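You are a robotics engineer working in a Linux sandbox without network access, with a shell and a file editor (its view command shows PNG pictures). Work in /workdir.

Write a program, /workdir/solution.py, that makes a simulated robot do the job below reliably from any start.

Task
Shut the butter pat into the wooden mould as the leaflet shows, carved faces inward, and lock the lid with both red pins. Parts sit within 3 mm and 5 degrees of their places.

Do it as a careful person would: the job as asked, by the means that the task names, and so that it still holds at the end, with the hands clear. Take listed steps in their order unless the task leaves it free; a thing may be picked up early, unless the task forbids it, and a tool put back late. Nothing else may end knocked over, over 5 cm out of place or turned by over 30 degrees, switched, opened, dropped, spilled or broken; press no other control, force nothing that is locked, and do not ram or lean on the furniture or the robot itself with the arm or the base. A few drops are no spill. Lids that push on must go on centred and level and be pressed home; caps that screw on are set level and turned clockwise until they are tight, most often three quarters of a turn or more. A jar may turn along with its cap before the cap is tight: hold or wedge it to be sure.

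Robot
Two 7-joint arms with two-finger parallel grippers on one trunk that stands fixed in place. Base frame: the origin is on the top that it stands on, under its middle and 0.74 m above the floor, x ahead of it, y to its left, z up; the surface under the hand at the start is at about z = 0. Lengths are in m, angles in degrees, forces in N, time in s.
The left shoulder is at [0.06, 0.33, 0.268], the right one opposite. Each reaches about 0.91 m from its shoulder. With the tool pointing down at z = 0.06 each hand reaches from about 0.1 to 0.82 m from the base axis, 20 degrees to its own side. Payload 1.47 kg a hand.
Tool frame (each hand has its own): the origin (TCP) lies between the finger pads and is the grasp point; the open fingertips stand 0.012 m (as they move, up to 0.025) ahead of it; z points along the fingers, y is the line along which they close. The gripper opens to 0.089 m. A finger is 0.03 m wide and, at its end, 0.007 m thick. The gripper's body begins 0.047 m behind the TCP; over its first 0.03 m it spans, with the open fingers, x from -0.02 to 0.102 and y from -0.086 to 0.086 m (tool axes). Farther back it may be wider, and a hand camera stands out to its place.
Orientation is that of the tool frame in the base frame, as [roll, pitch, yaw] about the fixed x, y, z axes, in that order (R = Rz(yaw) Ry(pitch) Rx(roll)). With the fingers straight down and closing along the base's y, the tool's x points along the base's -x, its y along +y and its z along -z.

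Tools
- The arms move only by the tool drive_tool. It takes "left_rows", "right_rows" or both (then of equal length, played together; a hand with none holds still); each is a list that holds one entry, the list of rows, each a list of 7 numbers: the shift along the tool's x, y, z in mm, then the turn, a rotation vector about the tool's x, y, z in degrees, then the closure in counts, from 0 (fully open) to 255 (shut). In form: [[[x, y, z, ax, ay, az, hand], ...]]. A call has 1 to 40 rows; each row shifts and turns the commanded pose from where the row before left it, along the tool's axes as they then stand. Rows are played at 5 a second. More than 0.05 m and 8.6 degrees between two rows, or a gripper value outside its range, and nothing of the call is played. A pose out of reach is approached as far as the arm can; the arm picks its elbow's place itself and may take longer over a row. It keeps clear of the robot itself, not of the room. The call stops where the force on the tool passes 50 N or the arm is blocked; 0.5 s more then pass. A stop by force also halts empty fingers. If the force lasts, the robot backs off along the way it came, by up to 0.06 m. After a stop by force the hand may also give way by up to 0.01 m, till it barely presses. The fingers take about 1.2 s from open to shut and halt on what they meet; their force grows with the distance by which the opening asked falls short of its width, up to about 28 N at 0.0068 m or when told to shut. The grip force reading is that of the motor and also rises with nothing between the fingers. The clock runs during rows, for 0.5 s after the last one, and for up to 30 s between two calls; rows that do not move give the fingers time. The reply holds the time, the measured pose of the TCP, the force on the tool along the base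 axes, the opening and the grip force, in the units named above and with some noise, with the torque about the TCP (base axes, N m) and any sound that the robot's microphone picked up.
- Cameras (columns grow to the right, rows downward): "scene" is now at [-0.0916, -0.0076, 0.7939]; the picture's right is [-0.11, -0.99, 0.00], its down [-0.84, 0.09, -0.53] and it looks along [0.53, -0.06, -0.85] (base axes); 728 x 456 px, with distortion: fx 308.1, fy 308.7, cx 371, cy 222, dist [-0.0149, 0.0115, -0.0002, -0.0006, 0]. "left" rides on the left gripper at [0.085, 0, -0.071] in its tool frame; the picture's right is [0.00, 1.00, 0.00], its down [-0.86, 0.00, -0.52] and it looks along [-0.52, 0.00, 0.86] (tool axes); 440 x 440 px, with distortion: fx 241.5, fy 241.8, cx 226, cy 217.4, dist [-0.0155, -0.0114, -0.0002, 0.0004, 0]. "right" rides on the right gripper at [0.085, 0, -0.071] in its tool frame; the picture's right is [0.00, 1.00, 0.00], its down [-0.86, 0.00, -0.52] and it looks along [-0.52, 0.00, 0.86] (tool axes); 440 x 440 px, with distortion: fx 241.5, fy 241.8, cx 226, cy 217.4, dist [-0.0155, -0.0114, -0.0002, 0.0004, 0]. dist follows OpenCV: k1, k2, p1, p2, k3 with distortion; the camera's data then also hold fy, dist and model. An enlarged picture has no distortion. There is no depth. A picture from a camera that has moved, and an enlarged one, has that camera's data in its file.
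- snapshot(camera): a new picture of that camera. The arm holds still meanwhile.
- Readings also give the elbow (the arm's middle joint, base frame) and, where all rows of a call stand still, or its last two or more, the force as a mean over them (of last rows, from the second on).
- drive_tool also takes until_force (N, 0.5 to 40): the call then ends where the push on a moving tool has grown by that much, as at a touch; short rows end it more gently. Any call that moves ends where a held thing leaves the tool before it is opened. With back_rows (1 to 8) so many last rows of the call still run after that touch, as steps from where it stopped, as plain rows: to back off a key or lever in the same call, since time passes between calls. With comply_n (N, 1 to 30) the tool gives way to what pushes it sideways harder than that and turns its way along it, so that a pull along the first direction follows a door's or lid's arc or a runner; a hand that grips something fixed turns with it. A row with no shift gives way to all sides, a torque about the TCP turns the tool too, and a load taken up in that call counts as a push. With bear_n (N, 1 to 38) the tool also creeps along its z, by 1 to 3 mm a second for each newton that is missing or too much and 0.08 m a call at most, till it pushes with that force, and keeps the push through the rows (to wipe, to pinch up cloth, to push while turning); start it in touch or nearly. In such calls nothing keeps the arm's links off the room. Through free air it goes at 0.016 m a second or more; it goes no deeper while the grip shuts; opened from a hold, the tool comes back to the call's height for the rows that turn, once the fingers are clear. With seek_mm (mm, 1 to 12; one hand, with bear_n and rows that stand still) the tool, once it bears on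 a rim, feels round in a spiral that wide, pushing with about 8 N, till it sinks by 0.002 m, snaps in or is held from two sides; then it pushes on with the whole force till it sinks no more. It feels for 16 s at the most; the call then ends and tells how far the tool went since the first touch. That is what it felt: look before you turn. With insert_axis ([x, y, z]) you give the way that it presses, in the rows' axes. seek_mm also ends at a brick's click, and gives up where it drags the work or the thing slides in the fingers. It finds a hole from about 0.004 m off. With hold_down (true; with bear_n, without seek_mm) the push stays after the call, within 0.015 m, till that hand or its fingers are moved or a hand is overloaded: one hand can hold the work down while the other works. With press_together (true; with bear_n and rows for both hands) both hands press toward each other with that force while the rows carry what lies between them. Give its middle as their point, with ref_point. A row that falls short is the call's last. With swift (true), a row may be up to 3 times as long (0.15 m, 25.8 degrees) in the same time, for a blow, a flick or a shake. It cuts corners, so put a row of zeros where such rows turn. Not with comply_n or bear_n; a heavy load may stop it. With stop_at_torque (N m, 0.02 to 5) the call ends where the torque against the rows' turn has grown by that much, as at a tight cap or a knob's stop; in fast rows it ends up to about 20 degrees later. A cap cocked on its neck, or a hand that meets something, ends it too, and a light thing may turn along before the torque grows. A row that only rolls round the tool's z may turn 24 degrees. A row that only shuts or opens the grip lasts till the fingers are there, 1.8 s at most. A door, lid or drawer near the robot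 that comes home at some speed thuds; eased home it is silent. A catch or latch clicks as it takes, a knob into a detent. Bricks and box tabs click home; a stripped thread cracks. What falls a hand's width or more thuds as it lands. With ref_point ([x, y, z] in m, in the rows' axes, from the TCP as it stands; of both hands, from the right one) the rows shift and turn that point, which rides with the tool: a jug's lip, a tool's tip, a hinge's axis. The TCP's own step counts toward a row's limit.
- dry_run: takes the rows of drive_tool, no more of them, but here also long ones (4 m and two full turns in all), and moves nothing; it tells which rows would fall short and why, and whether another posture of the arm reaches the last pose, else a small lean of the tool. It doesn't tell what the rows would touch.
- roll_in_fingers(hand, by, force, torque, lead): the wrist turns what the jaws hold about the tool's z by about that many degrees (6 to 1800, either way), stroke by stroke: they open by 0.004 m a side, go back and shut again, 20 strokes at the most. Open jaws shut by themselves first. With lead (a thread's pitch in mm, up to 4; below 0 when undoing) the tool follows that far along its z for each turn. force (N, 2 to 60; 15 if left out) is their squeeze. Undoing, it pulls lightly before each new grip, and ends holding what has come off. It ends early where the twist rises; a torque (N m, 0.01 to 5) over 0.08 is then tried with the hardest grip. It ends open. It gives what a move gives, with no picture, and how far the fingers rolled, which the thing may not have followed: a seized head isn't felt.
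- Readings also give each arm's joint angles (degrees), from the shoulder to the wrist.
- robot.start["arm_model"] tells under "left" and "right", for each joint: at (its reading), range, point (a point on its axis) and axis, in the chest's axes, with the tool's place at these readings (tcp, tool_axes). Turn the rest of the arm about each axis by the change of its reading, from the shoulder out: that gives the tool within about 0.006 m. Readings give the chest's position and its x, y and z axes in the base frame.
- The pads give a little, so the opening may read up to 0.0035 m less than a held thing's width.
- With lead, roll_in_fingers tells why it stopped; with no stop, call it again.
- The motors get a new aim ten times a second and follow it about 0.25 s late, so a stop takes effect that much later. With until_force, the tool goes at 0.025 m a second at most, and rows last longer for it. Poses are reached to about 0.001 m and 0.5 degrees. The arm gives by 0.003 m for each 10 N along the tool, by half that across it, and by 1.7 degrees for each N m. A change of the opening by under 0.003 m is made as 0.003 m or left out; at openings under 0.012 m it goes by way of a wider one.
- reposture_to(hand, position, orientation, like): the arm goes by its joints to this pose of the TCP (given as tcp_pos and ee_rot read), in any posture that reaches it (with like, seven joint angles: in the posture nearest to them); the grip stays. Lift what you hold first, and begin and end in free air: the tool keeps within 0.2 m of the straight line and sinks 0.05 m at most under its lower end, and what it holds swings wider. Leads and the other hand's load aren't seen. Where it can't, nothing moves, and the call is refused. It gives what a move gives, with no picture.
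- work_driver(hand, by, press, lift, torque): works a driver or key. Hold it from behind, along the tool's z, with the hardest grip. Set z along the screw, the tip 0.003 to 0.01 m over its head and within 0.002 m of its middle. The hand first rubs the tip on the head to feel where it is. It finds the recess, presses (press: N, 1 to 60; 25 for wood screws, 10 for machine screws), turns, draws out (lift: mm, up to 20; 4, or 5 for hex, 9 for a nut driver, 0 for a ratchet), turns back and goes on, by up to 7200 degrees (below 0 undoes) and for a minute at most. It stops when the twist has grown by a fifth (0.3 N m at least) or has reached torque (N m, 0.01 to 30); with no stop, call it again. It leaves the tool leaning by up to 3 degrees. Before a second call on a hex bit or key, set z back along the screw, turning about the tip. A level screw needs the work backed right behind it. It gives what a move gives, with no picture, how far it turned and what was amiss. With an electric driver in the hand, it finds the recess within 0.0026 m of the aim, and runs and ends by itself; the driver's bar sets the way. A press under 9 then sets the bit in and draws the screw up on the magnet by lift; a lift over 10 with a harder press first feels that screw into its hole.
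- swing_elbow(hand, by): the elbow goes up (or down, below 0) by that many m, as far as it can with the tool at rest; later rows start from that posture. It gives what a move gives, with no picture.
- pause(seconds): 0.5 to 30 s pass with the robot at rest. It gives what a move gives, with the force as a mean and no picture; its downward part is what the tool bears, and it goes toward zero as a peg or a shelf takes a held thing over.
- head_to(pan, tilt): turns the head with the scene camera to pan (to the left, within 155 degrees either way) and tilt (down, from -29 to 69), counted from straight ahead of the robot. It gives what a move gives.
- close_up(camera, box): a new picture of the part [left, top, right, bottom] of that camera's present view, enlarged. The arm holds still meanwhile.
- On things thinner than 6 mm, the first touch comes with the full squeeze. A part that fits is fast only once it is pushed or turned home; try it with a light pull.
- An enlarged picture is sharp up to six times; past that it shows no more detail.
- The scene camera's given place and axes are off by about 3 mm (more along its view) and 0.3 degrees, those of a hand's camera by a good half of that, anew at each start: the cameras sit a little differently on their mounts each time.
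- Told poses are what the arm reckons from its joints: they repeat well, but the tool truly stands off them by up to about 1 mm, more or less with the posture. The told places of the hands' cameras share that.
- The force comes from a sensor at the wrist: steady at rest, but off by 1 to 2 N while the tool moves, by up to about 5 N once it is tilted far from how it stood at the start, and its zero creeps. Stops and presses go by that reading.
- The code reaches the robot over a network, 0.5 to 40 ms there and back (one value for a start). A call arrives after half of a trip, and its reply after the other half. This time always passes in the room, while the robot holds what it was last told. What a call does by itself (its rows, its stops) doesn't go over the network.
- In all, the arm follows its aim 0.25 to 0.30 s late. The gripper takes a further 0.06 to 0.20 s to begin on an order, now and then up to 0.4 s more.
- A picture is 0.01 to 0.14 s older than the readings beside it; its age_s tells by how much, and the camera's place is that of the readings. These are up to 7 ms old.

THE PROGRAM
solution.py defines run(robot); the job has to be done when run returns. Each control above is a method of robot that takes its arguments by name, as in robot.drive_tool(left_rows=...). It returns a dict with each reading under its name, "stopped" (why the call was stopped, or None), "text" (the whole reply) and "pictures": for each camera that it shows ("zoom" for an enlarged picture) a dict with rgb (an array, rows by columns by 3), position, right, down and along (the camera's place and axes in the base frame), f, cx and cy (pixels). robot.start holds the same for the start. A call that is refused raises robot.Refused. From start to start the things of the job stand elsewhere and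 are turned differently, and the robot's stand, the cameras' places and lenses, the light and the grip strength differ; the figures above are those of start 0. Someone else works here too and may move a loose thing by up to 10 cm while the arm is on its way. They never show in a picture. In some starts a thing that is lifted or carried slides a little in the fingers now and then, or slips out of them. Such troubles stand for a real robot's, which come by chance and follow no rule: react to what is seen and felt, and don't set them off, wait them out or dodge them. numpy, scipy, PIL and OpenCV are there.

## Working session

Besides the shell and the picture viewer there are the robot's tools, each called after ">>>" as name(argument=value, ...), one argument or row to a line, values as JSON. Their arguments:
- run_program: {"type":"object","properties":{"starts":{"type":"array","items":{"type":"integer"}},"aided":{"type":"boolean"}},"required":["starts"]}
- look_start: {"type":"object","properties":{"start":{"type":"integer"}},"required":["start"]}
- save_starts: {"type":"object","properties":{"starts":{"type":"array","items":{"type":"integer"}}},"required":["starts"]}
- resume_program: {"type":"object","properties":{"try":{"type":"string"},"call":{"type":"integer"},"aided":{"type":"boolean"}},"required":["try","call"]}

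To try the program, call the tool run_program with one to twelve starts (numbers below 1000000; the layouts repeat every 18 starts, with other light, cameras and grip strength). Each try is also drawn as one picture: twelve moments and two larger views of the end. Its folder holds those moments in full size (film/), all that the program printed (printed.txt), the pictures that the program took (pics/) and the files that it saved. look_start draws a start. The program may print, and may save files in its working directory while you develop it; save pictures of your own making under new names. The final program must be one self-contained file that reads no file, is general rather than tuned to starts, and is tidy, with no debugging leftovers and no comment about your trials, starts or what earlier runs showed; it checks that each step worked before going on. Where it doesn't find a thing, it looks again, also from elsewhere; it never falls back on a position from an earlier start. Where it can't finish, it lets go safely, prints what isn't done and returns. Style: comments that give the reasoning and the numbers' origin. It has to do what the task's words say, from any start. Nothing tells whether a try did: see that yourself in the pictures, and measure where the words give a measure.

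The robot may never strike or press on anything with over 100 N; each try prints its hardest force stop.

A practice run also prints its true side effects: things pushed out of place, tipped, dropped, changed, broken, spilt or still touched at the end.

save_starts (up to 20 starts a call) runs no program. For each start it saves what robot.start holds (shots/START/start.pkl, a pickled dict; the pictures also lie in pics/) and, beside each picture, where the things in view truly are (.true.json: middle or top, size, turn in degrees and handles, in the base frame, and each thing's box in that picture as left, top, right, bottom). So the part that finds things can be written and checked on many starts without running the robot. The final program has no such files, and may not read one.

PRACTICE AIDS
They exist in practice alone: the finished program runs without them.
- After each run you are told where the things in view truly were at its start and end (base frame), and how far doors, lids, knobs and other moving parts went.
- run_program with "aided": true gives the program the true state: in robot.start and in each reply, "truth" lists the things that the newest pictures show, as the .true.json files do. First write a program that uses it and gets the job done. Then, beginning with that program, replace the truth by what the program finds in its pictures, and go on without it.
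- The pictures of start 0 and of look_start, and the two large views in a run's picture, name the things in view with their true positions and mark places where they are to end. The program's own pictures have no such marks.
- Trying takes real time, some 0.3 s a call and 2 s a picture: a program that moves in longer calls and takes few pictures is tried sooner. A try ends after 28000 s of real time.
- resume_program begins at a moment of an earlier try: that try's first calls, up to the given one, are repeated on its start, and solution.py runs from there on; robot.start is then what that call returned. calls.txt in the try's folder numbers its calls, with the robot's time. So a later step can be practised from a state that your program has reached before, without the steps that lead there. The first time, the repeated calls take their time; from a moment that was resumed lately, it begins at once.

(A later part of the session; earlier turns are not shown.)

```bash
cd /workdir/dev; cat hold.py
```

```text
from rig import *
from table import *


# ---------------------------------------------------------------------------------------------
# How each part is held and where it goes
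# ---------------------------------------------------------------------------------------------

# width: between the pads; open, release: the opening to come and to let go with; gates: how far
# from its seat the part first meets something, the tight one last; short: how far from its seat it
# is let go as a rule, for want of room for the fingers, and how far at most (all mm). The butter
# slips down the rest of the way; a pin is pushed, and from 32 mm on it would tip out of its hole.
Handling = collections.namedtuple("Handling", "width open release gates short")
HANDLING = {"tall side": Handling(10, 30, 30, (8,), (0, 5)), "low side": Handling(10, 30, 18, (60, 29), (0, 17)),
            "butter": Handling(56, 78, 66, (60,), (26, 36)), "lid": Handling(30, 55, 55, (37,), (0, 22)),
            "pin": Handling(10, 20, 20, (50,), (22, 29))}
# Seats in the base's frame. A side's carved face is its +y face, so it looks at the middle.
SEATS = {"tall side": [turn(Z, a) @ shift(0, -40 * MM, 10 * MM) for a in (0, 180)],
         "low side": [turn(Z, a) @ shift(0, -40 * MM, 18 * MM) for a in (90, 270)],
         "butter": [turn(Z, a) @ shift(z=18 * MM) for a in range(0, 360, 45)],
         "lid": [turn(Z, a) @ shift(z=68 * MM) for a in (0, 180)],
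         "pin": [shift(x * MM, 0, 95.9 * MM) @ turn(Z, a) for x in (78, -78) for a in (90, 270)]}
CLEARANCE = 1.5 * MM        # between the hand and what it isn't to touch
CARRY = 0.14                # the height of what is carried: 25 mm above the posts' tops

# spin: a turn that leaves the thing as it is; tool: the hand's pose in the frame so turned; width, open: mm.
Grasp = collections.namedtuple("Grasp", "cost spin tool width open")
# goal: a seat, or a pose on the table; route: poses to pass, or a posture to go to; posture: which of those offered it starts from.
Delivery = collections.namedtuple("Delivery", "cost posture goal route")


def from_above(width, height, yaw=0, lean=0, aside=0):
    """The pose of a hand, open by `width`, with the fingertips at that height (mm). It leans toward its
    camera, in the plane of the pads, and stands `aside` mm to the camera's side of the middle."""
    return turn(Z, yaw) @ shift(aside * MM, 0, height * MM) @ turn(X, 180) @ turn(Y, -lean) @ shift(z=-fingertip(width * MM))


def grasps(kind):
    """The grasps with which a part can be fitted."""
    width, opening = HANDLING[kind][:2]

    def grasp(cost, *how, spin=np.eye(4)):
        return Grasp(cost, spin, from_above(width, *how), width, opening)

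    if kind == "tall side":
        return [grasp(abs(lean) / 10, 43, yaw, lean) for yaw in (0, 180) for lean in (0, 20, -20)]
    if kind == "low side":      # held upright, the finger's link meets the post before the side is down
        return [grasp(cost, 44, yaw, lean, aside) for yaw in (0, 180) for cost, lean, aside in ((0, 22, 8), (0.5, 0, 0), (2, -22, -8))]
    if kind == "butter":        # by its top, as there is no room for fingers in the mould
        return [grasp(abs(lean) / 10, 36, 0, lean, spin=turn(Z, yaw)) for yaw in range(0, 360, 30) for lean in (0, 15, -15, -30)]
    if kind == "lid":           # from across it the camera sees both ears
        return [grasp(abs(lean) / 15 + (yaw % 180 == 0), 33, yaw, lean) for yaw in (90, 270, 0, 180) for lean in (0, 15, -15, 30, -30)]
    # A pin is taken between its cradles; to reach a far one the hand rolls round it. The fingertips have to pass
    # over the lid's ear, 6 mm under the pin's axis; leaning back they do so, and yet reach well past the axis.
    return [grasp(cost + abs(roll) / 20 + abs(aside) / 2, height, 0, lean, aside, spin=turn(Z, yaw) @ turn(X, roll))
            for cost, height, lean in ((0, -4.5, -15), (1, -3.5, 0)) for yaw in (0, 180)
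            for roll in (0, 15, -15, 25, -25, 35, -35, 45, -45) for aside in (0, 2.5, -2.5)]


def rescue_grasps(kind):
    """More grasps, for a part that has fallen: good only for laying it down in a better way."""
    width, opening = HANDLING[kind][:2]
    same, top, more = np.eye(4), SHAPES[kind].high[2] / MM, []
    if kind in SIDES:
        more += [Grasp(1, same, from_above(width, top - 16, yaw, lean, aside), width, opening)
                 for yaw in (0, 180) for lean in (0, 25, -25, -45) for aside in (0, 25, -25, 50, -50)]
        # Flat on the table it is taken by its notches, with one corner of each pad 6 mm deep in them;
        # a quarter turn about the line between the pads then stands it up.
        for yaw, lean, corner in itertools.product((90, 270), (35, -55, 55, -35, 75, -75, 125, -125),
                                                   (48, 56) if kind == "tall side" else (8, 21, 26)):
            c, s = math.cos(math.radians(lean)), math.sin(math.radians(lean))
            tool = from_above(68.8, corner - math.copysign(15.5 * s, c), yaw, lean, math.copysign(15.5 * abs(c) - 1, s))
            more.append(Grasp(0, same, tool, 68.8, 73))
        for roll, yaw, lean, aside in itertools.product((90, -90), (0, 180), (0, 25, -25), (0, 15, -15)):       # across its height
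            tool = shift(z=top / 2 * MM) @ turn(X, roll) @ from_above(top, -2 + abs(lean) / 4, yaw, lean, aside)
            more.append(Grasp(1, same, tool, top, top + 14))
    if kind == "butter":        # on its side: through its middle
        more += [Grasp(0, turn(Z, yaw), shift(z=top / 2 * MM) @ turn(Y, lean) @ from_above(width, -8), width, opening)
                 for yaw in (0, 180, 20, -20, 160, 200) for lean in (35, -55, 45, -45, 20, -20)]
    if kind == "pin":
        more += [Grasp(abs(roll) / 20, turn(Z, yaw) @ turn(X, roll), from_above(width, abs(lean) / 5 - 3.5, 0, lean, aside), width, 16)
                 for yaw in (0, 180) for roll in (0, 20, -20, 40, -40) for lean in (0, 25, -25, -50) for aside in (0, 20, -20, 35, -35)]
    hands = {grasp.open: hand_points(round(grasp.open)) for grasp in more}
    return grasps(kind) + [grasp for grasp in more if SHAPES[kind].distance(apply(grasp.tool, hands[grasp.open])).min() > 0.8 * MM]


def off_seat(kind, seat, distance):
    """The pose that far from the seat along the way in."""
    return seat @ shift(-distance) if kind == "pin" else shift(z=distance) @ seat


def over_seat(kind, seat):
    """Where the way in starts."""
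    T = off_seat(kind, seat, (HANDLING[kind].gates[0] + 10) * MM)
    return shift(z=CARRY - T[2, 3]) @ T


def pusher(back):
    """The shut hand at the tail of a pin that is `back` from its seat: half a pin (35 mm) and half a finger
    (15.5 mm) behind it. Let go, the tail sags, and dragged downward by the fingers it would jam like a
    drawer; so they rise by 0.35 mm for each mm, which is faster than the tail does, till the pin has tipped level."""
    return shift(-back - 50.5 * MM, 0, -0.35 * max(0, back - 10 * MM)) @ from_above(0, -6)


def looking_at(point, azimuth, slant, distance):
    """The pose of an upright camera that has the point in the middle of its picture."""
    return shift(*point) @ turn(Z, azimuth + 90) @ turn(X, 180 + slant) @ shift(z=-distance)


def placed(T, balls):
    return np.c_[apply(T, balls[:, :3]), balls[:, 3]]


class Planner:
    """Chooses arm, grasp, seat and postures together, so that a part that is picked up can be fitted."""

    def __init__(self, rig, table):
        self.rig, self.table = rig, table
        self.shortfalls = {}
        self.tried = []         # (arm, the hand's pose) of grasps so far: one that failed isn't the first choice again

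    def free_seats(self, kind):
        return [seat for seat in SEATS[kind] if all(apart(seat, part.seat)[0] > 0.02 for part in self.table.fitted(kind))]

    def shortfall(self, kind, seat, tool):
        """How far from its seat the part has to be let go, for the opening hand to touch nothing; None if that is too far."""
        handling, parts = HANDLING[kind], tuple(self.table.fitted())
        bodies = [Body(SHAPES["base"], np.eye(4))] + [Body(part.shape, part.seat) for part in parts]
        key = kind, parts, seat.tobytes(), tool.tobytes()
        if key not in self.shortfalls:
            distances = np.arange(max(0, handling.short[0] - 5), handling.short[1] + 1) * MM
            self.shortfalls[key] = next((distance for distance in distances
                                         if all(hand_gap(off_seat(kind, seat, distance) @ tool, opening * MM, bodies) > CLEARANCE
                                                for opening in (handling.width, handling.release))), None)
        return self.shortfalls[key]

    def way_in(self, thing, seat, tool):
        """The hand's poses from over the seat to where it is done; None if the hand has no room."""
        kind, base = thing.kind, self.table.base
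        short = self.shortfall(kind, seat, tool)
        if short is None:
            return None
        poses = [over_seat(kind, seat) @ tool] + [off_seat(kind, seat, d) @ tool for d in ((HANDLING[kind].gates[0] + 10) * MM, short)]
        if kind == "pin":
            poses += [seat @ pusher(short + 7 * MM), seat @ pusher(0)]
        poses = [base.T @ T for T in poses]
        loose = [other for other in self.table.standing(thing) if other is not base and other.seat is None]
        return poses if all(hand_gap(T, HANDLING[kind].release * MM, loose) > 5 * MM for T in poses) else None

    def ways_in(self, thing, grasp, start):
        """(cost, seat, the hand's poses) for each free seat, those with the least turn from `start` first."""
        for seat in sorted(self.free_seats(thing.kind), key=lambda seat: apart(start, self.table.base.T @ seat @ grasp.tool)[1]):
            way = self.way_in(thing, seat, grasp.tool)
            if way:
                yield max(0, self.shortfall(thing.kind, seat, grasp.tool) / MM - HANDLING[thing.kind].short[0]) / 5, seat, way

    def clearings(self, thing):
        """Free spots near a thing. Between the things that stand on the table there is sure to be table."""
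        bodies = self.table.standing(thing)
        hull = ConvexHull(np.concatenate([body.corners[:, :2] for body in bodies])).equations
        spots = np.array(box(np.arange(0.22, 0.66, 0.02), np.arange(-0.44, 0.45, 0.02), (0.01,)))
        spots = spots[(spots[:, :2] @ hull[:, :2].T + hull[:, 2]).max(1) < 0] * [1, 1, 0]
        room = np.min([body.shape.distance(apply(inv(body.T), spots + 5 * MM * Z)) for body in bodies], 0)
        costs, chosen = np.linalg.norm(spots - thing.middle, axis=1) + 5 * np.maximum(0, 0.11 - room), []
        for i in np.argsort(costs):
            if room[i] > thing.shape.radius + 0.01 and all(np.linalg.norm(spots[i] - spot) > 0.08 for spot in chosen):
                chosen.append(spots[i])
        return chosen[:4]

    def ways_down(self, thing, grasp, start, spots):
        """Like ways_in, for laying the thing on one of the spots: upright, or else a side flat."""
        bodies, shape = self.table.standing(thing), thing.shape
        flat = abs(thing.T[2, 1]) > 0.98 and thing.middle[2] < 0.01
        for toll, roll in ((0, 0), (8, 90), (8, -90)) if thing.kind in SIDES and not flat else ((0, 0),):
            rest = turn(X, roll) @ shift(*-shape.middle)
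            rest[2, 3] -= apply(rest, shape.corners)[:, 2].min()
            if hand_gap(rest @ grasp.tool, grasp.open * MM, ()) > CLEARANCE:
                yaws = sorted(range(0, 360, 30), key=lambda yaw: apart(start, turn(Z, yaw) @ rest @ grasp.tool)[1])
                for (k, spot), yaw in itertools.product(enumerate(spots), yaws[:7]):
                    goal = shift(*spot) @ turn(Z, yaw) @ rest
                    at = goal @ grasp.tool
                    way = [shift(z=CARRY) @ at, at, at @ shift(z=-0.035)]
                    if all(hand_gap(T, grasp.open * MM, bodies) > CLEARANCE for T in way + [shift(z=0.04) @ at]):
                        yield toll + k / 2, goal, way

    def delivery(self, arm, thing, grasp, start, postures, costs, ways, bound=np.inf):
        """The best of the ways for a hand that holds the thing and stands at `start` in one of the
        postures. A load is best carried low and straight; failing that, the arm goes by its joints."""
        bodies, best = self.table.standing(thing), None
        riders = arm.riders(grasp.width * MM + 0.015, Body(thing.shape, inv(grasp.tool)))
        for cost_of_way, goal, way in ways(thing, grasp, start):
            raised = shift(z=max(0, way[0][2, 3] - start[2, 3])) @ start
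            halfway, angle = raised @ twist(untwist(inv(raised) @ way[0]) / 2), apart(raised, way[0])[1]
            other_way_round = pose(halfway[:3, 3], turn(Z, 180)[:3, :3] @ halfway[:3, :3])
            for via, toll in ((halfway, angle / 200), (other_way_round, (360 - angle) / 200), (None, 5)):
                toll += cost_of_way
                if toll + costs.min() >= bound or via is other_way_round and (angle < 90 or halfway[2, 2] > -0.8):
                    continue
                if via is None:
                    ends, worst = arm.postures(way, riders, bodies)
                    routes = [(worst[j] + 0.3 * np.linalg.norm(end - q), i, end) for j, end in enumerate(ends)
                              for i, q in enumerate(postures) if end[5] * q[5] > 0]       # flipping the wrist would tip the load
                else:
                    swept = [T for A, B in ((raised, via), (via, way[0])) for T in between(A, B, 0.03, 15)]
                    if self.rig.gap(np.concatenate([placed(T, riders) for T in swept]), bodies) < 5 * MM:
                        continue
                    worst = arm.flow(postures, [start, raised, via] + way, riders, bodies)[1]
                    routes = [(cost, i, [raised, via, way[0]]) for i, cost in enumerate(worst)]
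                for cost, i, route in routes:
                    if toll + costs[i] + cost < bound:
                        bound = toll + costs[i] + cost
                        best = Delivery(bound, i, goal, route)
        return best

    def reach(self, thing, grasp):
        """The hand's poses before, at and after the grasp."""
        T = thing.T @ grasp.spin @ grasp.tool
        return T @ shift(z=-0.08), T, shift(z=0.03) @ T

    def room(self, thing, grasp):
        """The least gap round the hand as it comes down on the thing, shuts and lifts it."""
        (_, T, after), bodies, gap = self.reach(thing, grasp), self.table.standing(thing), np.inf
        for hand, opening in [(T, grasp.width), (after, grasp.width)] + [(T @ shift(z=-back), grasp.open) for back in (0, 0.025, 0.05)]:
            gap = min(gap, hand_gap(hand, opening * MM, bodies))
            if gap < 0:
                break
        return gap

    def fetch(self, things, choices, ways):
        """The best (thing, arm, grasp, posture to start from), or None."""
        best, least = None, np.inf
        for grasp, thing in sorted(itertools.product(choices, things), key=lambda pair: pair[0].cost):
            if grasp.cost + 0.5 >= least:
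                break
            poses, bodies = self.reach(thing, grasp), self.table.standing(thing)
            room = self.room(thing, grasp) if poses[1][2, 2] < -0.3 else 0
            for arm in self.rig.arms if room > CLEARANCE else ():
                failures = sum(other is arm and np.less(apart(T, poses[1]), (0.008, 8)).all() for other, T in self.tried)
                toll, riders = grasp.cost + max(0, 4 * MM - room) / MM + 3 * failures, arm.riders(grasp.open * MM)
                if toll + 0.5 >= least:
                    continue
                postures, costs = arm.postures(poses, riders, bodies)
                if len(postures):
                    costs = costs + toll + 0.1 * np.linalg.norm(arm.q - postures, axis=1)
                    lifted = arm.flow(postures, poses, riders, bodies)[0]
                    delivery = self.delivery(arm, thing, grasp, poses[-1], lifted, costs, ways, least - 0.2)
                    if delivery:
                        best, least = (thing, arm, grasp, postures[delivery.posture]), delivery.cost
        return best

    def viewpoint(self, arms, point, outlooks, avoid=None):
        """The best (arm, posture) for a hand's camera to look at the point. Each outlook is a cost
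        and the camera's place: its azimuth, its slant from plumb and its distance."""
        best, least, bodies = None, np.inf, self.table.standing()
        for (toll, azimuth, slant, distance), arm, spin in itertools.product(sorted(outlooks), arms, (0, 60, -60, 180)):
            # The fingers fill the lower part of the picture, so the point is put 10 degrees above its middle.
            T = looking_at(point, azimuth, slant, distance) @ turn(Z, spin) @ turn(X, -10) @ inv(arm.lens)
            toll, riders = toll + abs(spin) / 90, arm.riders()
            if toll < least and self.rig.gap(placed(T, riders), bodies) > 0.03:
                postures, costs = arm.postures([T], riders, bodies, avoid)
                for q, cost in zip(postures, toll + costs + 0.1 * np.linalg.norm(arm.q - postures, axis=1)):
                    if cost < least:
                        best, least = (arm, q), cost
        return best

    def watchpoint(self, arm, thing, way, tool):
        """Where the other hand can watch this one go its way with the thing. What slides in the fingers does so
        along the pads, which the holding hand's camera sees edge-on; so the other looks at the pads face-on."""
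        riders, bodies, q = arm.riders(load=arm.load), self.table.standing(), arm.q[None]
        swept = [arm.standing()]
        for A, B in zip([arm.T] + way, way):
            q = arm.flow(q, [A, B], riders, bodies)[0]
            swept.append(arm.balls(q[0], riders))
        swept = np.concatenate(swept) + [0, 0, 0, 0.01]
        points = apply(way[1] @ inv(tool), thing.shape.points[::7])
        screens = [body for body in bodies if body is not thing] + [Body(hand_shape(round(arm.opening / MM)), way[1])]
        point, outlooks = (2 * points.mean(0) + self.table.base.middle) / 3, []
        for side, off, slant, distance in itertools.product((90, -90), (0, 20, -20, 40, -40, 55, -55), (55, 42), (0.34, 0.42)):
            azimuth = heading(way[1]) + side + off
            eye = looking_at(point, azimuth, slant, distance)[:3, 3]
            hidden = np.any([body.hides(eye, points, 0) for body in screens], 0).mean()
            sight_line = np.c_[np.linspace(eye, point, 12)[:9], np.full(9, 0.02)]
            if ball_gaps(sight_line, swept[swept[:, 3] > 0.054]).min() > 0:
                outlooks.append((5 * hidden + (off / 40) ** 2 + (slant < 50) / 2 + (distance > 0.4) / 2, azimuth, slant, distance))
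        return self.viewpoint([arm.other], point, outlooks, swept)
```

```bash
cd /workdir/dev; cat job.py; cat dbg.py
```

```text
from hold import *


# ---------------------------------------------------------------------------------------------
# Getting about and finding things
# ---------------------------------------------------------------------------------------------

class Scout:
    def __init__(self, rig, table, planner):
        self.rig, self.table, self.planner = rig, table, planner

    def go(self, arm, posture):
        """Moves one arm; the other gets out of the way first."""
        for mover, goal in ((arm.other, PARKED), (arm, posture)):
            mover.travel(goal, self.table.standing())

    def park(self):
        for arm in sorted(self.rig.arms, key=lambda arm: (arm.load is not None, abs(arm.q - PARKED).max())):
            arm.travel(PARKED, self.table.standing())

    def survey(self):
        """Seeks anew, with the scene camera, whatever isn't where it was."""
        self.park()
        self.table.survey(self.rig.overview(), *TABLE)
        places = np.concatenate([thing.corners for thing in self.table.standing()] + [[arm.shoulder for arm in self.rig.arms]])
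        self.rig.area = places[:, :2].min(0) - 0.05, places[:, :2].max(0) + 0.05

    def inspect(self, point, azimuths, slants, distance):
        """Brings an empty hand's camera to look at the point; gives that arm, or None if none gets there."""
        outlooks = [(k / 2, azimuth, slant, distance) for azimuth in azimuths for k, slant in enumerate(slants)]
        found = self.planner.viewpoint([arm for arm in self.rig.arms if arm.load is None], point, outlooks)
        if found is None:
            return None
        self.go(*found)
        return found[0]

    def search(self, kind):
        """Looks for a thing that the scene camera doesn't show: from close by, round the board and the rack first."""
        table = self.table
        spots = [thing.middle for thing in (table.board, table.rack, table.base) if thing.T is not None]
        grid = [np.array([x, y, 0]) for x, y in itertools.product(*(np.arange(low + 0.1, high, 0.25) for low, high in TABLE.T))]
        for spot in spots + sorted(grid, key=lambda p: min((np.linalg.norm(p - s) for s in spots), default=0)):
            arm = self.inspect(spot, range(0, 360, 45), (15, 30, 45), 0.36)
            if arm:
                table.survey(arm.look(), spot[:2] - 0.22, spot[:2] + 0.22)
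            if table.loose(kind):
                return
        raise Trouble(f"the {kind} is nowhere to be seen")

    def read_faces(self, side):
        """Looks at a side's faces; from 42 degrees off plumb on, its neighbour in the rack hides the flower."""
        for azimuths in ((90, 270), (90,), (270,)):
            arm = self.inspect(side.middle, heading(side.T) + np.array(azimuths), (35, 28, 42), 0.27)
            if arm:
                self.table.sort_sides(arm.look(np.concatenate([thing.corners for thing in self.table.loose(*SIDES)])))
            if side.faced:
                return
        raise Trouble(f"the carved face of a {side.kind} can't be told")

    def find(self, kind):
        """The loose things of that kind, once at least one is known."""
        for seek in (self.survey, lambda: self.search(kind)):
            if not self.table.loose(kind):
                seek()
        while unread := [side for side in self.table.loose(kind) if not side.faced]:
            self.read_faces(unread[0])
        return self.table.loose(kind)

    def check_on(self, things):
        """Takes a close look at things and their neighbours, whose poses from afar are a few millimetres off."""
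        for thing in things:
            arm = self.inspect(thing.middle, range(0, 360, 45), (15, 30, 45), 0.27)
            if arm and not self.table.track_around(thing, arm.look()):
                self.table.lose(thing)


# ---------------------------------------------------------------------------------------------
# Fitting one part
# ---------------------------------------------------------------------------------------------

TOUCH = 3.5         # N: just above the 2 N by which the force reading is off in a move
# The butter's 56 mm and the pads give by 1 mm for each 2.2 N from 54.9 mm on. This grips with some
# 3 N: enough for its weight of 1 N, and well under the 7 N that leave a dent.
BUTTER_GRIP = 53.2 * MM
# Where to aim (mm, across the way in) when a part that looks well aimed still catches: the joints' play is 0.6 mm.
NUDGES = np.array([(0, 0), (0, 0), (0.7, 0), (-0.7, 0), (0, 0.7), (0, -0.7), (0.9, 0.9), (-0.9, -0.9), (0.9, -0.9), (-0.9, 0.9)]) * MM


class Moved(Trouble):
    """The base isn't where it was."""


class Fitting:
    """One go at taking a part of some kind and fitting it."""

    def __init__(self, scout, kind):
        self.scout, self.rig, self.table, self.planner = scout, scout.rig, scout.table, scout.planner
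        self.kind, self.handling, self.base = kind, HANDLING[kind], scout.table.base
        self.thing = self.arm = self.watcher = self.seat = self.home = None

    def run(self):
        self.pick(self.approach())
        for goes_left in (3, 2, 1, 0):
            try:
                self.bring()
                self.insert()
                break
            except Moved:
                if not goes_left:
                    raise
                self.withdraw()
        self.release()
        if self.kind == "pin":
            self.push_pin()
        self.withdraw()
        self.check()

    # ----- taking it

    def choose(self):
        """The plan for the next part; one that lies on the base is in the way of the others."""
        for looked in (False, True):
            self.scout.find("base")
            things = self.scout.find(self.kind)
            things = [thing for thing in things if self.table.over(self.base, thing.middle)] or things
            plan = self.planner.fetch(things)
            if plan:
                return plan
            if not looked:
                self.scout.check_on(things)
        raise Trouble(f"no hand can take the {self.kind} to its place")

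    def approach(self):
        """Brings a hand just over a part, looking at it on the way down. Gives the grasp."""
        for _ in range(4):
            self.thing, self.arm, grasp, posture = self.choose()
            self.planner.failures.append((self.arm, self.planner.reach(self.thing, grasp)[1]))
            if not self.arm.calibrated:
                self.arm.calibrate()
            self.arm.set_opening(self.handling.open * MM)
            self.scout.go(self.arm, posture)
            if self.hover(grasp):
                return grasp
            self.withdraw()
            if self.thing.T is None:
                self.scout.survey()
        raise Trouble(f"the {self.kind} isn't where it was seen")

    def hover(self, grasp):
        """Comes down till the fingertips are just above the part. Tells whether it still lies as planned."""
        table, thing, arm, planned = self.table, self.thing, self.arm, self.thing.T
        for height in (0.06, 0.035, None):
            if not (table.track_around(thing, arm.look()) and table.track(thing, arm.look(thing.corners), 0.02)):
                table.lose(thing)
                return False
            if apart(planned, thing.T)[0] > 0.025 or self.planner.room(thing, grasp) < CLEARANCE / 2:
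                return False
            if height and arm.feel(self.planner.reach(thing, grasp)[1] @ shift(z=-height), TOUCH + 1):
                raise Trouble(f"the hand met something over the {self.kind}")
        return True

    def pick(self, grasp):
        thing, arm = self.thing, self.arm
        _, at, after = self.planner.reach(thing, grasp)
        if arm.feel(at @ shift(z=-0.028), TOUCH + 1) or arm.feel(at, TOUCH + 1):
            raise Trouble(f"the hand met something over the {self.kind}")
        arm.set_opening(BUTTER_GRIP if self.kind == "butter" else 0)
        if not self.holds():
            raise Trouble(f"the fingers missed the {self.kind}")
        self.home = thing.T @ grasp.spin
        thing.held, arm.load = True, Body(thing.shape, inv(grasp.tool))
        self.step(after, 15)

    def holds(self):
        """Fingers that stand free read next to no force; the lightest grip, on the butter, reads 3 N."""
        if self.arm.squeeze < 1.2:
            self.rig.call("pause", seconds=0.5)
        return self.arm.squeeze > 1.2 and abs(self.arm.opening - self.handling.width * MM) < 4 * MM

    def step(self, T, force=TOUCH, creep=False):
        """A slow move with the part in the hand; tells whether it was stopped."""
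        stopped = self.arm.creep(T, force) if creep else self.arm.feel(T, force)
        if not self.holds():
            raise Trouble(f"the {self.kind} has slipped out")
        return stopped

    def bring(self):
        """Carries the part over a free seat, and has the other hand watch it there."""
        arm, base = self.arm, self.base
        self.seat = self.watcher = None
        delivery = self.planner.delivery(arm, self.thing, inv(arm.load.T), arm.aim, arm.q[None], np.zeros(1))
        if delivery is None:
            raise Trouble(f"the {arm.name} hand can't take the {self.kind} to its place")
        if isinstance(delivery.route, list):
            arm.other.travel(PARKED, self.table.standing())
            arm.move(*delivery.route)
        else:
            self.withdraw()
            self.scout.go(arm, delivery.route)
        if not self.holds():
            raise Trouble(f"the {self.kind} has slipped out")
        self.thing.T, planned, view = arm.T @ arm.load.T, base.T, arm.look()
        if not (self.table.track(base, view, 0.02) or self.table.track(base, view, 0.12)):
            self.scout.survey()
            raise Moved("the base isn't where it was seen")
        if apart(planned, base.T)[0] > 0.02:
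            raise Moved("the base keeps moving")
        self.seat = delivery.seat
        watch = self.planner.watchpoint(arm, self.thing, self.seat)
        if watch:
            self.watcher = watch[0]
            self.watcher.travel(watch[1], self.table.standing())

    # ----- measuring it against the base

    def views(self, close):
        """Pictures of the part and the base together, so that the cameras' errors cancel; the
        watcher's comes last. `close` adds enlarged ones of the part's ends."""
        table, base, thing, arm = self.table, self.base, self.thing, self.arm
        both = np.r_[base.corners, thing.corners]
        views = [arm.look(both)]
        if not table.track(base, views[0], 0.02):
            raise Moved("the base isn't where it was seen")
        if close:
            corners = thing.shape.corners
            ends = [corners] if self.kind in ROUND_ABOUT else [corners[side * corners[:, 0] > corners[:, 0].max() - 0.022] for side in (1, -1)]
            ahead = shift(*(0.012 * self.way)) @ thing.T
            views += [arm.look(np.r_[apply(thing.T, end), apply(ahead, end)]) for end in ends]
            table.put(base, table.match(base, base.T, views, reach=1.5 * MM).T)
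        if self.watcher:
            view = self.watcher.look(both)
            found = table.match(base, base.T, [view], spread(4, (0.3, 0.3, 1)), 7 * MM)
            if found.match > 0.55:
                view.T = base.T @ inv(found.T) @ view.T
                views.append(view)
        return views

    def measure(self, views, sigma, offsets):
        """Updates the part's pose; if it isn't about where it was, it is sought at those offsets."""
        thing, wide = self.thing, views[:1] + views[1:][-1:]
        finds = [self.table.match(thing, thing.T, wide, sigma, 3 * MM)]
        if finds[0].merit < 0.78:
            finds += [self.table.match(thing, shift(*offset) @ thing.T, wide, sigma) for offset in offsets]
        found = self.table.match(thing, max(finds, key=lambda find: find.merit).T, views, sigma, 1.5 * MM)
        if found.merit < 0.5:
            raise Trouble(f"the {self.kind} isn't where it should be")
        thing.T = found.T

    def sight(self, close=True):
        """Measures how the part lies in the fingers. The pads hold it centred and square
        between them, if it is flat; along them it may have slid and turned."""
        arm = self.arm
        self.thing.T = arm.T @ arm.load.T
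        play = spread((4, 1, 4), (0.7, 4, 0.7) if self.kind in SIDES else (2, 4, 3)).reshape(2, 3)
        slides = [arm.T[:3, :3] @ np.array([x, 0, z]) * MM for x in (-12, -6, 0, 6, 12) for z in (-6, 0, 6, 12)]
        self.measure(self.views(close), np.sqrt(play ** 2 @ arm.load.T[:3, :3] ** 2).ravel(), slides)
        arm.load.T = inv(arm.T) @ self.thing.T

    @property
    def way(self):
        """The direction in which the part goes in."""
        return (self.base.T @ self.seat)[:3, 0] if self.kind == "pin" else -self.base.T[:3, 2]

    def miss(self):
        """From the part's middle to where that is to be."""
        T = self.arm.T @ self.arm.load.T if self.thing.held else self.thing.T
        return apply(self.base.T @ self.seat - T, self.thing.shape.middle)

    def left(self):
        """How far the part still has to go."""
        return self.miss() @ self.way

    def aside(self):
        """How far it is beside its way."""
        return np.linalg.norm(np.cross(self.miss(), self.way))

    # ----- putting it in

    def hand(self, distance, nudge=(0, 0)):
        """The hand's pose that puts the part that far from its seat."""
        seat = self.seat @ (shift(0, *nudge) if self.kind == "pin" else shift(*nudge))
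        return self.base.T @ off_seat(self.kind, seat, distance) @ inv(self.arm.load.T)

    def onward(self, distance):
        return shift(*(distance * self.way)) @ self.arm.aim

    def shortfall(self):
        short = self.planner.shortfall(self.kind, self.seat, inv(self.arm.load.T))
        if short is None or short > self.handling.gates[-1] * MM * (0.73 if self.kind == "pin" else 0.6):
            raise Trouble(f"the {self.kind} has slid too far in the fingers")
        return short

    def pass_gate(self, gate):
        """Takes aim just before the part meets an edge, and creeps 5 mm past it."""
        for nudge in NUDGES:
            self.step(self.hand(gate + 10 * MM))
            self.sight()
            self.step(self.hand(gate + 7 * MM, nudge))
            if not self.step(self.hand(max(self.shortfall(), gate - 5 * MM), nudge), creep=True):
                return
            self.step(self.onward(-4 * MM), 15)
        raise Trouble(f"the {self.kind} keeps catching on an edge")

    def insert(self):
        gates = np.array(self.handling.gates) * MM
        self.sight(close=False)
        self.step(self.base.T @ over_seat(self.kind, self.seat) @ inv(self.arm.load.T))
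        for force in (TOUCH + 1, TOUCH + 4, TOUCH + 8):
            for gate in gates:
                self.pass_gate(gate)
            short = self.shortfall()
            if self.kind == "butter":       # nothing guides it, so it is steered all the way
                self.step(self.hand(short), creep=True)
            else:                           # aimed past the seat, it ends with a touch
                self.step(self.onward(self.left() - (short or -1.5 * MM)), force)
            self.sight()
            if self.left() < self.shortfall() + 2 * MM and self.aside() < 2 * MM:
                return
            gates = gates[-1:]
            self.step(self.onward(self.left() - gates[0] - 5 * MM), 15)
        raise Trouble(f"the {self.kind} doesn't go in")

    def release(self):
        thing, arm = self.thing, self.arm
        thing.T = arm.T @ arm.load.T if self.kind == "pin" else self.base.T @ self.seat
        arm.set_opening(self.handling.release * MM)
        thing.held, arm.load = False, None

    def push_pin(self):
        """Pushes the pin home with the edge of the shut fingers. Let go, its tail sags, and pushed
        so it would jam like a drawer: the fingers rise at first, which lifts the tail by friction."""
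        arm, pin, back, error = self.arm, self.thing, self.left(), 0

        def hand(back, height=0):
            """At the tail of a pin that is `back` from its seat: half a pin (35 mm) and half a finger (15.5 mm) behind."""
            return self.base.T @ self.seat @ shift(error - back - 50.5 * MM, 0, height) @ from_above("pin", -6)

        def behind():
            return (hand(0) - arm.T)[:3, 3] @ self.way

        arm.feel(self.onward(behind() - back - 7 * MM), TOUCH)
        arm.set_opening(0)
        stopped = True
        for force in (TOUCH, TOUCH, TOUCH, TOUCH + 1, TOUCH + 2, TOUCH + 4):
            # It tips over the edge of the lid's ear, 15 mm before the post's middle, by the hole's 1.6 mm of play.
            sag = (back > 15 * MM) * 1.6 * MM / min(47 * MM - back, 21 * MM)
            pin.T = self.base.T @ self.seat @ shift(-15 * MM) @ turn(Y, -math.degrees(sag)) @ shift(15 * MM - back)
            self.measure(self.views(True), spread((4, 1, 1.5), 3), [d * MM * self.way for d in (-9, -6, -3, 3, 6, 9)])
            back, tail = self.left(), apply(inv(self.base.T @ self.seat) @ pin.T, -35 * MM * X)[2]
            if back < 1.2 * MM:
                return
            error += 0 if stopped else min(back, 2 * MM)
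            rise = max(0, -tail) + 2 * MM * (back > 10 * MM)
            arm.feel(hand(back + 3 * MM, -rise), force)
            stopped = arm.feel(hand(max(0, back + 3 * MM - 1.4 * rise)), force) or arm.feel(hand(0), force)
            back = min(back, behind())
            arm.feel(self.onward(-5 * MM), 15)

    def withdraw(self):
        """Straight up, till the fingertips and what they hold are clear of the mould's 118 mm."""
        arm = self.arm
        if arm.load and self.kind == "pin" and self.seat is not None:
            arm.feel(self.onward(min(0, self.left() - 0.06)), 12)
        lowest = apply(arm.T @ arm.load.T, arm.load.shape.corners)[:, 2].min() if arm.load else arm.T[2, 3] - 0.025
        if lowest < 0.14:
            arm.feel(shift(z=min(0.03, 0.14 - lowest)) @ arm.aim, 12)
        if lowest < 0.11:
            arm.feel(shift(z=0.11 - lowest) @ arm.aim, 12)

    def check(self):
        """The task allows 3 mm and 5 degrees; a part of that is kept for the measurement's error."""
        thing = self.thing
        self.measure(self.views(True), spread((3, 3, 2), 2), [np.array(d) * MM for d in itertools.product((-5, 0, 5), (-5, 0, 5), (0, 8))])
        distance, angle = np.linalg.norm(self.miss()), apart(self.base.T @ self.seat, thing.T)[1]
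        if self.kind == "butter":       # its foot is hidden, so its height is only roughly seen
            distance = max(self.aside(), self.left() - 4 * MM)
        if (distance > 2.5 * MM or angle > 4) and not (self.kind == "butter" and self.left() < 8 * MM):
            raise Trouble(f"the {self.kind} sits {distance / MM:.0f} mm and {angle:.0f} degrees off its place")
        thing.seat = inv(self.base.T) @ thing.T

    # ----- after a mishap

    def undo(self):
        """Leaves the hand empty and clear of everything."""
        thing, arm = self.thing, self.arm
        if arm is None:
            return
        if thing.held and not self.holds():
            self.table.lose(thing)
            arm.load = None
        if not thing.held and self.holds():
            arm.set_opening(self.handling.release * MM)
        self.withdraw()
        if thing.held:
            self.put_back()

    def put_back(self):
        thing, arm, bodies = self.thing, self.arm, self.table.standing()
        at, self.seat = self.home @ inv(arm.load.T), None
        postures, costs = arm.postures([shift(z=0.08) @ at, at], arm.riders(), bodies)
        if len(postures):
            self.scout.go(arm, postures[(costs + 0.3 * np.linalg.norm(arm.q - postures, axis=1)).argmin()])
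            arm.feel(shift(z=0.03) @ at, TOUCH)
        arm.feel(shift(z=-0.2) @ arm.aim, TOUCH)
        thing.held, thing.T, arm.load = False, arm.T @ arm.load.T, None
        arm.set_opening(self.handling.open * MM)
        self.withdraw()


# ---------------------------------------------------------------------------------------------
# The job
# ---------------------------------------------------------------------------------------------

ORDER = ("tall side", "tall side", "low side", "low side", "butter", "lid", "pin", "pin")      # as on the leaflet
GOES = 4            # at each part


def fit_part(scout, kind):
    for go in range(1, GOES + 1):
        fitting = Fitting(scout, kind)
        try:
            return fitting.run()
        except Trouble as trouble:
            print(f"! Go {go} at a {kind} failed: {trouble}")
            fitting.undo()
            if go == GOES:
                raise
            scout.survey()


def run(robot):
    rig, table = Rig(robot), Table()
    scout = Scout(rig, table, Planner(rig, table))
    try:
        for arm in rig.arms:        # above all that may stand on the table
            arm.move(shift(z=max(0, 0.37 - arm.T[2, 3])) @ arm.T)
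            arm.calibrate()
            arm.set_opening(30 * MM)
        scout.survey()
        for kind in ORDER:
            fit_part(scout, kind)
        scout.park()
        print("Done: the mould is shut and locked.")
    except Trouble as trouble:
        print(f"Not done: {', '.join(ORDER[len(table.fitted()):])}; {trouble}.")
from job import *


import os, pickle, time, traceback
np.set_printoptions(precision=2, suppress=True, linewidth=200)
_LOG = open("log.txt", "w"); _N = [0]; _EV = []; _JOB = []; _T0 = time.time(); _CLOCK = [0]; _TRUTH = {}; _FIT = [None]
_print = print
def _log(*a):
    _LOG.write(f"[{_N[0]} {_CLOCK[0]:.0f}s] " + " ".join(map(str, a)) + "\n"); _LOG.flush()
def print(*a):
    _log("PRINT", *a)
    if str(a[0]).startswith(("Not done", "!", "Done")): _print(f"[{_N[0]}]", *a)
def _p(T): return "None" if T is None else f"({T[0,3]*1e3:.1f},{T[1,3]*1e3:.1f},{T[2,3]*1e3:.1f} y{heading(T):.1f} t{math.degrees(math.acos(min(1,abs(T[2,2])))):.1f})"
def _v(T): return untwist(T) * [1e3, 1e3, 1e3, 57.3, 57.3, 57.3]
def _state():
    j = _JOB[0]; f = _FIT[0]
    return dict(things=[{k: v for k, v in vars(t).items() if k != "shape"} for t in j.table.things], area=j.rig.area,
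                arms=[dict(T=a.T, q=a.q, aim=a.aim, opening=a.opening, closure=a.closure, correction=a.correction, calibrated=a.calibrated, lens=a.lens, load=a.load and a.load.T) for a in j.rig.arms],
                fitting=f and dict(kind=f.kind, thing=f.thing and j.table.things.index(f.thing), arm=f.arm and f.arm.name, watcher=f.watcher and f.watcher.name, seat=f.seat, home=f.home))
_call = Rig.call
def _logged_call(self, control, **k):
    try: r = _call(self, control, **k)
    except Trouble as e:
        _log("REFUSED", e); raise
    _N[0] += 1; _CLOCK[0] = r.get("clock", _CLOCK[0])
    if r.get("truth"): _TRUTH[_N[0]] = r["truth"]
    name = k.get("hand") or k.get("camera") or ("left" if "left_rows" in k else "right")
    a = next((a for a in self.arms if a.name == name), None)
    if control in ("drive_tool", "reposture_to", "pause"):
        rows = k.get(name + "_rows", [[]])[0]
        _log("   ", control[:5], name[0], len(rows), _p(a.T), f"F{a.force} o{a.opening*1e3:.1f} g{a.squeeze}", r["stopped"] or "", f"dq{abs(np.degrees(a.q) - k['like']).max():.0f}" if "like" in k else "")
        extra = [l for l in r["text"].split("\n") if not l.startswith(("left_", "right_", "clock", "chest", "head", "truth", "left joints", "right joints", "stopped"))]
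        if extra: _log("    TEXT", " | ".join(extra)[:300])
    return r
Rig.call = _logged_call
_match = Table.match
def _logged_match(self, thing, T, views, *a, **k):
    f = _match(self, thing, T, views, *a, **k)
    _EV.append(dict(n=_N[0], views=[getattr(v, "n", None) for v in views], viewT=[v.T for v in views], i=self.things.index(thing), T0=T, T=f.T, match=f.match, seen=f.seen, args=(a, k), state=_state()))
    if getattr(views[0], "n", None): _log("     fit", thing.kind, len(views), f"m{f.match:.2f} q{f.merit:.2f} s{f.seen:.2f}", _p(f.T), _v(inv(T) @ f.T))
    return f
Table.match = _logged_match
_look = Arm.look
def _logged_look(self, *a):
    v = _look(self, *a); v.n = (_N[0], self.name); return v
Arm.look = _logged_look
def _wrap(name, f):
    def g(self, *a, **k):
        if isinstance(self, Fitting): _FIT[0] = self
        _log("==", name, getattr(self, "kind", ""), *[getattr(x, "kind", getattr(x, "name", x if isinstance(x, (str, bool, float)) else "")) for x in a])
        _STATES[_N[0], name] = _state(); before = isinstance(self, Fitting) and self.arm and self.arm.load and self.arm.load.T
        try: r = f(self, *a, **k)
        except Trouble as e:
            _log("TROUBLE in", name, e); raise
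        if name in ("survey", "search", "read_faces"):
            for t in self.table.things: _log("     ", t.kind, _p(t.T), "" if t.faced else "unfaced", "" if t.seat is None else "fitted")
        if name == "sight": _log("  slid", _v(inv(before) @ self.arm.load.T), "off seat", _v(inv(self.base.T @ self.seat) @ self.thing.T), f"m{_EV[-1]['match']:.2f}")
        if name in ("check",) or name == "measure" and not self.thing.held: _log("  off seat", _v(inv(self.base.T @ self.seat) @ self.thing.T), f"m{_EV[-1]['match']:.2f}")
        return r
    return g
_STATES = {}
for _c in (Scout, Fitting):
    for _name, _f in list(vars(_c).items()):
        if callable(_f) and not _name.startswith("_") and _name not in ("holds", "step", "miss", "aside", "left", "hand", "onward", "shortfall", "views", "go", "find", "park"): setattr(_c, _name, _wrap(_name, _f))
_init = Scout.__init__
def _job_init(self, *a):
    _init(self, *a); _JOB.append(self)
Scout.__init__ = _job_init
_run = run
def run(robot):
    try: _run(robot)
    except Exception:
        _log(traceback.format_exc()); _print(traceback.format_exc()[-600:])
    finally:
        _log("real time", time.time() - _T0, "cpu", time.process_time())
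        pickle.dump(dict(events=_EV, states=_STATES, truth=_TRUTH, last=_state(), start={k: v for k, v in robot.start.items()}), open("log.pkl", "wb"))
```

```bash
cd /workdir/dev; cat e1.py e2.py e3.py rs.py lg.sh tr.py ev.py; ls ../runs
```

```text
def experiment(rig, table, scout, f):
    arm = f.arm
    at = arm.aim @ shift(z=0.035)
    arm.feel(at, 4.5)
    def rows(cl, n=0, dx=0.3):
        r = rig.call("drive_tool", **{arm.name + "_rows": [[[dx * (-1) ** _N[0], 0, 0, 0, 0, 0, c] for c in cl]]}); arm.closure = cl[-1]
        out = f"t{r['clock']:.2f} o{arm.opening*1e3:.1f} g{arm.squeeze} " + (r["stopped"] or "")[:50]
        for k in range(n):
            r = rig.call("pause", seconds=0.5); out += f" | {r['clock']%10:.2f} {arm.opening*1e3:.1f} {arm.squeeze}"
        if n: _print(cl, out)
    for seq in ([[102]], [[102]], [[102]], [[102, 102]], [[88, 88, 88], [102]], [[88, 88, 88], [100]], [[88, 88, 88], [102]], [[88, 88, 88], [100]], [[88, 88, 88], [104]]):
        for cl in seq: rows(cl, 3 if cl is seq[-1] else 0)
        rows([31] * 4)
    rows([255] * 8, 1); arm.look(f.thing.corners); rows([31] * 4); arm.look(f.thing.corners); f.withdraw()
def experiment(rig, table, scout, f):
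    arm, thing = f.arm, f.thing
    home = thing.T[:3, 3].copy()
    def see():
        table.track(thing, arm.look(thing.corners), 0.02); return thing.T[:3, 3].copy()
    for lean, height, fall, release in ((0, 36, 26, 66), (15, 36, 29, 66), (0, 36, 26, 58), (15, 36, 29, 58), (-45, 47, 12, 60)):
        out = []
        for k in range(5):
            tool = from_above("butter", height, 0, lean)
            p = see()
            at = shift(p[0], p[1], home[2]) @ tool
            arm.feel(shift(z=0.03) @ at, 5); p = see(); at = shift(p[0], p[1], home[2]) @ tool
            arm.feel(at, 5)
            arm.set_opening(59 * MM); arm.set_opening(52.7 * MM); rig.call("pause", seconds=1.0); g = arm.squeeze
            arm.feel(shift(*(home - p)[:2], fall * MM) @ at, 8)
            thing.T = shift(home[0], home[1], home[2] + fall * MM); a = truth("butter pat")[0]; Th = arm.T
            arm.set_opening(release * MM); arm.set_opening(78 * MM)
            thing.T = shift(*home)
            arm.feel(shift(z=0.03) @ shift(*(home - p)[:2]) @ at, 5)
            q = see(); d = (q - (Th @ inv(tool))[:3, 3]) * 1e3; b = truth("butter pat")[0]
            out.append(f"({d[0]:.1f},{d[1]:.1f}|{(b['centre'][0]-a['centre'][0])*1e3:.0f},{(b['centre'][1]-a['centre'][1])*1e3:.0f} t{a['tilt']} g{g})")
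        _print(lean, height, fall, release, *out)
def experiment(rig, table, scout, f):
    arm, thing = f.arm, f.thing
    def see():
        f.measure(f.views(True), spread((3, 3, 1), 1), [np.array(d) * MM for d in itertools.product((-5, 0, 5), (-5, 0, 5), (0,))]); return f.miss() * [1, 1, 0]
    arm.set_opening(0)
    for force, extra in ((3, (0, 0)), (3, (0, 0)), (3, (4, 0)), (3, (0, 0)), (2, (0, 4)), (2, (0, 0)), (4, (-3, -3)), (4, (0, 0))):
        d = see() + np.r_[extra, 0] * MM; a = truth("butter pat")[0]["centre"]; p = thing.middle
        top = pose(np.r_[thing.middle[:2], f.base.T[2, 3] + 64 * MM]) @ turn(Z, heading(arm.T)) @ turn(X, 180) @ shift(z=-fingertip(0))
        arm.feel(shift(z=0.04) @ top, 3.5); arm.feel(shift(z=0.002) @ top, 3.5); F0 = arm.force
        r = rig.call("drive_tool", **{arm.name + "_rows": [arm.rows([arm.aim] * 5)]}, bear_n=force); z1, F1 = (arm.T - top)[2, 3], arm.force - F0
        arm.aim = arm.T; T1 = arm.T
        r = rig.call("drive_tool", **{arm.name + "_rows": [arm.rows(between(arm.aim, shift(*d) @ arm.aim, 1 * MM, 2))]}, bear_n=force); z2, F2 = (arm.T - top)[2, 3], arm.force - F0
        arm.aim = arm.T; T2 = arm.T
        f.withdraw(); thing.T = shift(*d) @ thing.T
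        e = see()
        _print(force, "asked", d[:2] * 1e3, "hand", (T2 - T1)[:2, 3] * 1e3, "moved", (thing.middle - p)[:2] * 1e3, "left", e[:2] * 1e3, f"z {z1*1e3:.1f} {z2*1e3:.1f}", F1, F2, truth("mould base")[0]["centre"])
# rs.py run call statename experiment : builds a solution.py that goes on from a logged state
import sys,pickle,zlib,base64,glob,subprocess,numpy as np
run,n,name,exp=sys.argv[1:5]
log=pickle.load(open(glob.glob(f'/workdir/runs/{run}')[0]+'/log.pkl','rb'))
st=log['states'][int(n),name] if name!='-' else [v for k,v in log['states'].items() if k[0]<=int(n)][-1]
start=dict(log['start']);start.pop('truth',None)
start['pictures']={k:{**v,'rgb':np.zeros_like(v['rgb'])} for k,v in start['pictures'].items()}
blob=base64.b64encode(zlib.compress(pickle.dumps((st,start)))).decode()
subprocess.run(['/workdir/dev/b.sh','dbg'])
s=open('/workdir/solution.py').read()
s+=f'''
import zlib, base64
_BLOB = "{blob}"
def _run(robot):
    st, start = pickle.loads(zlib.decompress(base64.b64decode(_BLOB)))
    class Proxy:
        def __getattr__(self, k): return getattr(robot, k)
    p = Proxy(); p.start = start; _N[0] = {n}
    rig, table = Rig(p), Table(); rig.area = st["area"]
    for t, d in zip(table.things, st["things"]): vars(t).update(d)
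    held = [t for t in table.things if t.held]
    for a, d in zip(rig.arms, st["arms"]):
        vars(a).update(d)
        if a.load is not None: a.load = Body(held[0].shape, a.load)
    scout = Scout(rig, table, Planner(rig, table)); f = None
    if st["fitting"]:
        d = st["fitting"]; f = Fitting(scout, d["kind"]); f.seat, f.home = d["seat"], d["home"]
        f.thing = None if d["thing"] is None else table.things[d["thing"]]
        f.arm, f.watcher = (next((a for a in rig.arms if a.name == d[k]), None) for k in ("arm", "watcher"))
    _FIT[0] = f
    rig.call("pause", seconds=0.5); _N[0] = {n}
    experiment(rig, table, scout, f)
def truth(name):
    t = _TRUTH[max(_TRUTH)]; t = t["things"] if isinstance(t, dict) else t
    return [x for x in t if name in x["name"]]
'''+open(f'/workdir/dev/{exp}.py').read()
open('/workdir/solution.py','w').write(s)
#!/bin/bash
# lg.sh run from to [all]
f=$(ls -d /workdir/runs/$1)/log.txt
awk -v a=$2 -v b=$3 '{n=substr($1,2)+0; if (n>=a && n<=b) print}' $f | if [ "$4" = all ]; then cat; elif [ "$4" = mov ]; then grep -v "   fit \|== measure"; else grep -v "   fit \|    drive\|    repos\|== measure\|== sight\|TEXT"; fi | cut -c1-190
import sys,pickle,glob
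d=pickle.load(open(glob.glob(f'/workdir/runs/{sys.argv[1]}')[0]+'/log.pkl','rb'))['truth'];last={}
for n,things in d.items():
    if isinstance(things,dict): things=things['things']
    if len(sys.argv)>3 and not int(sys.argv[3])<=n<=int(sys.argv[4]): continue
    r=[(t['centre'],t['yaw'],t.get('tilt')) for t in things if sys.argv[2] in t['name']]
    if r and r!=last: print(n,r);last=r
import sys,glob,pickle,json,time; sys.path.insert(0,'/workdir/dev')
from job import *
from mont import mont
from shapes import draw
from PIL import Image
np.set_printoptions(precision=2,suppress=True,linewidth=170)
class Run:
    def __init__(s,name):
        s.dir=glob.glob(f'/workdir/runs/{name}')[0];s.log=pickle.load(open(s.dir+'/log.pkl','rb'));s.ev=s.log['events']
        ns=[int(l.split()[0]) for l in open(s.dir+'/calls.txt') if l.split()[-1] in('snapshot','close_up')]
        fs=[f for f in sorted(glob.glob(s.dir+'/pics/*.png')) if '/000_' not in f];s.files=dict(zip(ns[::-1],fs[::-1]))
    def pic(s,n,cam='*'):
        f=s.files[n];d=json.load(open(f[:-3]+'json'));d['rgb']=np.array(Image.open(f).convert('RGB'));return d
    def view(s,nv,state):
        n,name=nv;a=state['arms'][name=='right']
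        return View(s.pic(n),a['correction'],[Body(hand_shape(round(a['opening']/MM)),a['T']) for a in state['arms']])
    def table(s,state):
        tb=Table()
        for t,d in zip(tb.things,sorted(state['things'],key=lambda d:list(KINDS).index(d['kind']))): vars(t).update(d)
        return tb
    def event(s,n,kind,k=-1):
        e=[e for e in s.ev if e['n']==n and e['state']['things'][e['i']]['kind'].startswith(kind)][k]
        tb=s.table(e['state']);vs=[s.view(v,e['state']) for v in e['views']]
        for v,T in zip(vs,e['viewT']): v.T=T
        return e,tb,tb.things[e['i']] if e['i']>3 else next(t for t in tb.things if t.kind==e['state']['things'][e['i']]['kind']),vs
    def restore(s,n=None,name=None):
        st=s.log['last'] if n is None else s.log['states'][n,name] if name else [v for k,v in s.log['states'].items() if k[0]==n][-1]
        class Fake: start=s.log['start']
        rig=Rig(Fake);tb=s.table(st);rig.area=st['area'];held=[t for t in tb.things if t.held]
        for a,d in zip(rig.arms,st['arms']):
            vars(a).update(d)
            if a.load is not None: a.load=Body(held[0].shape,a.load)
        sc=Scout(rig,tb,Planner(rig,tb));f=None
        if st['fitting']:
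            d=st['fitting'];f=Fitting(sc,d['kind']);f.seat,f.home=d['seat'],d['home'];f.thing=None if d['thing'] is None else tb.things[d['thing']]
            f.arm,f.watcher=(next((a for a in rig.arms if a.name==d[k]),None) for k in('arm','watcher'))
        return rig,tb,sc,f
    def overview(s,n):
        """n: the last close_up call"""
        ch=[Chain(k,s.log['start']) for k in('left','right')]
        return mosaic(View(s.pic(n-4)),[View(s.pic(k)) for k in range(n-3,n+1)]).cover(np.concatenate([c.balls(PARKED,hand_balls(.03)) for c in ch]+[NECK[:5]]))
def P(T): return "None" if T is None else f"({T[0,3]*1e3:.1f},{T[1,3]*1e3:.1f},{T[2,3]*1e3:.1f} y{heading(T):.1f} t{math.degrees(math.acos(min(1,abs(T[2,2])))):.1f})"
if __name__=='__main__':
    ims=[]
    for spec in sys.argv[1:]:
        name,n,kind=spec.split(':');e,tb,th,views=Run(name).event(int(n),kind)
        ims+=[draw(v,[Body(th.shape,e['T'])],tb.known(th),1.5) for v in views]
    mont(ims,'/workdir/pics/a.png',min(3,len(ims)),1 if len(ims)<3 else .8)
002_start1
003_start1
004_start1
005_start19
006_start36
006_start37
006_start38
006_start39
006_start40
006_start41
006_start42
006_start43
006_start44
006_start45
006_start46
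006_start47
007_start48
007_start49
007_start50
007_start51
007_start52
007_start53
008_start0
008_start2
008_start3
009_start2
010_start0
010_start2
010_start3
010_start5
011_start3
012_start54
012_start55
012_start56
012_start57
013_start54
014_start54
015_start54
016_start54
017_start55
018_start57
```

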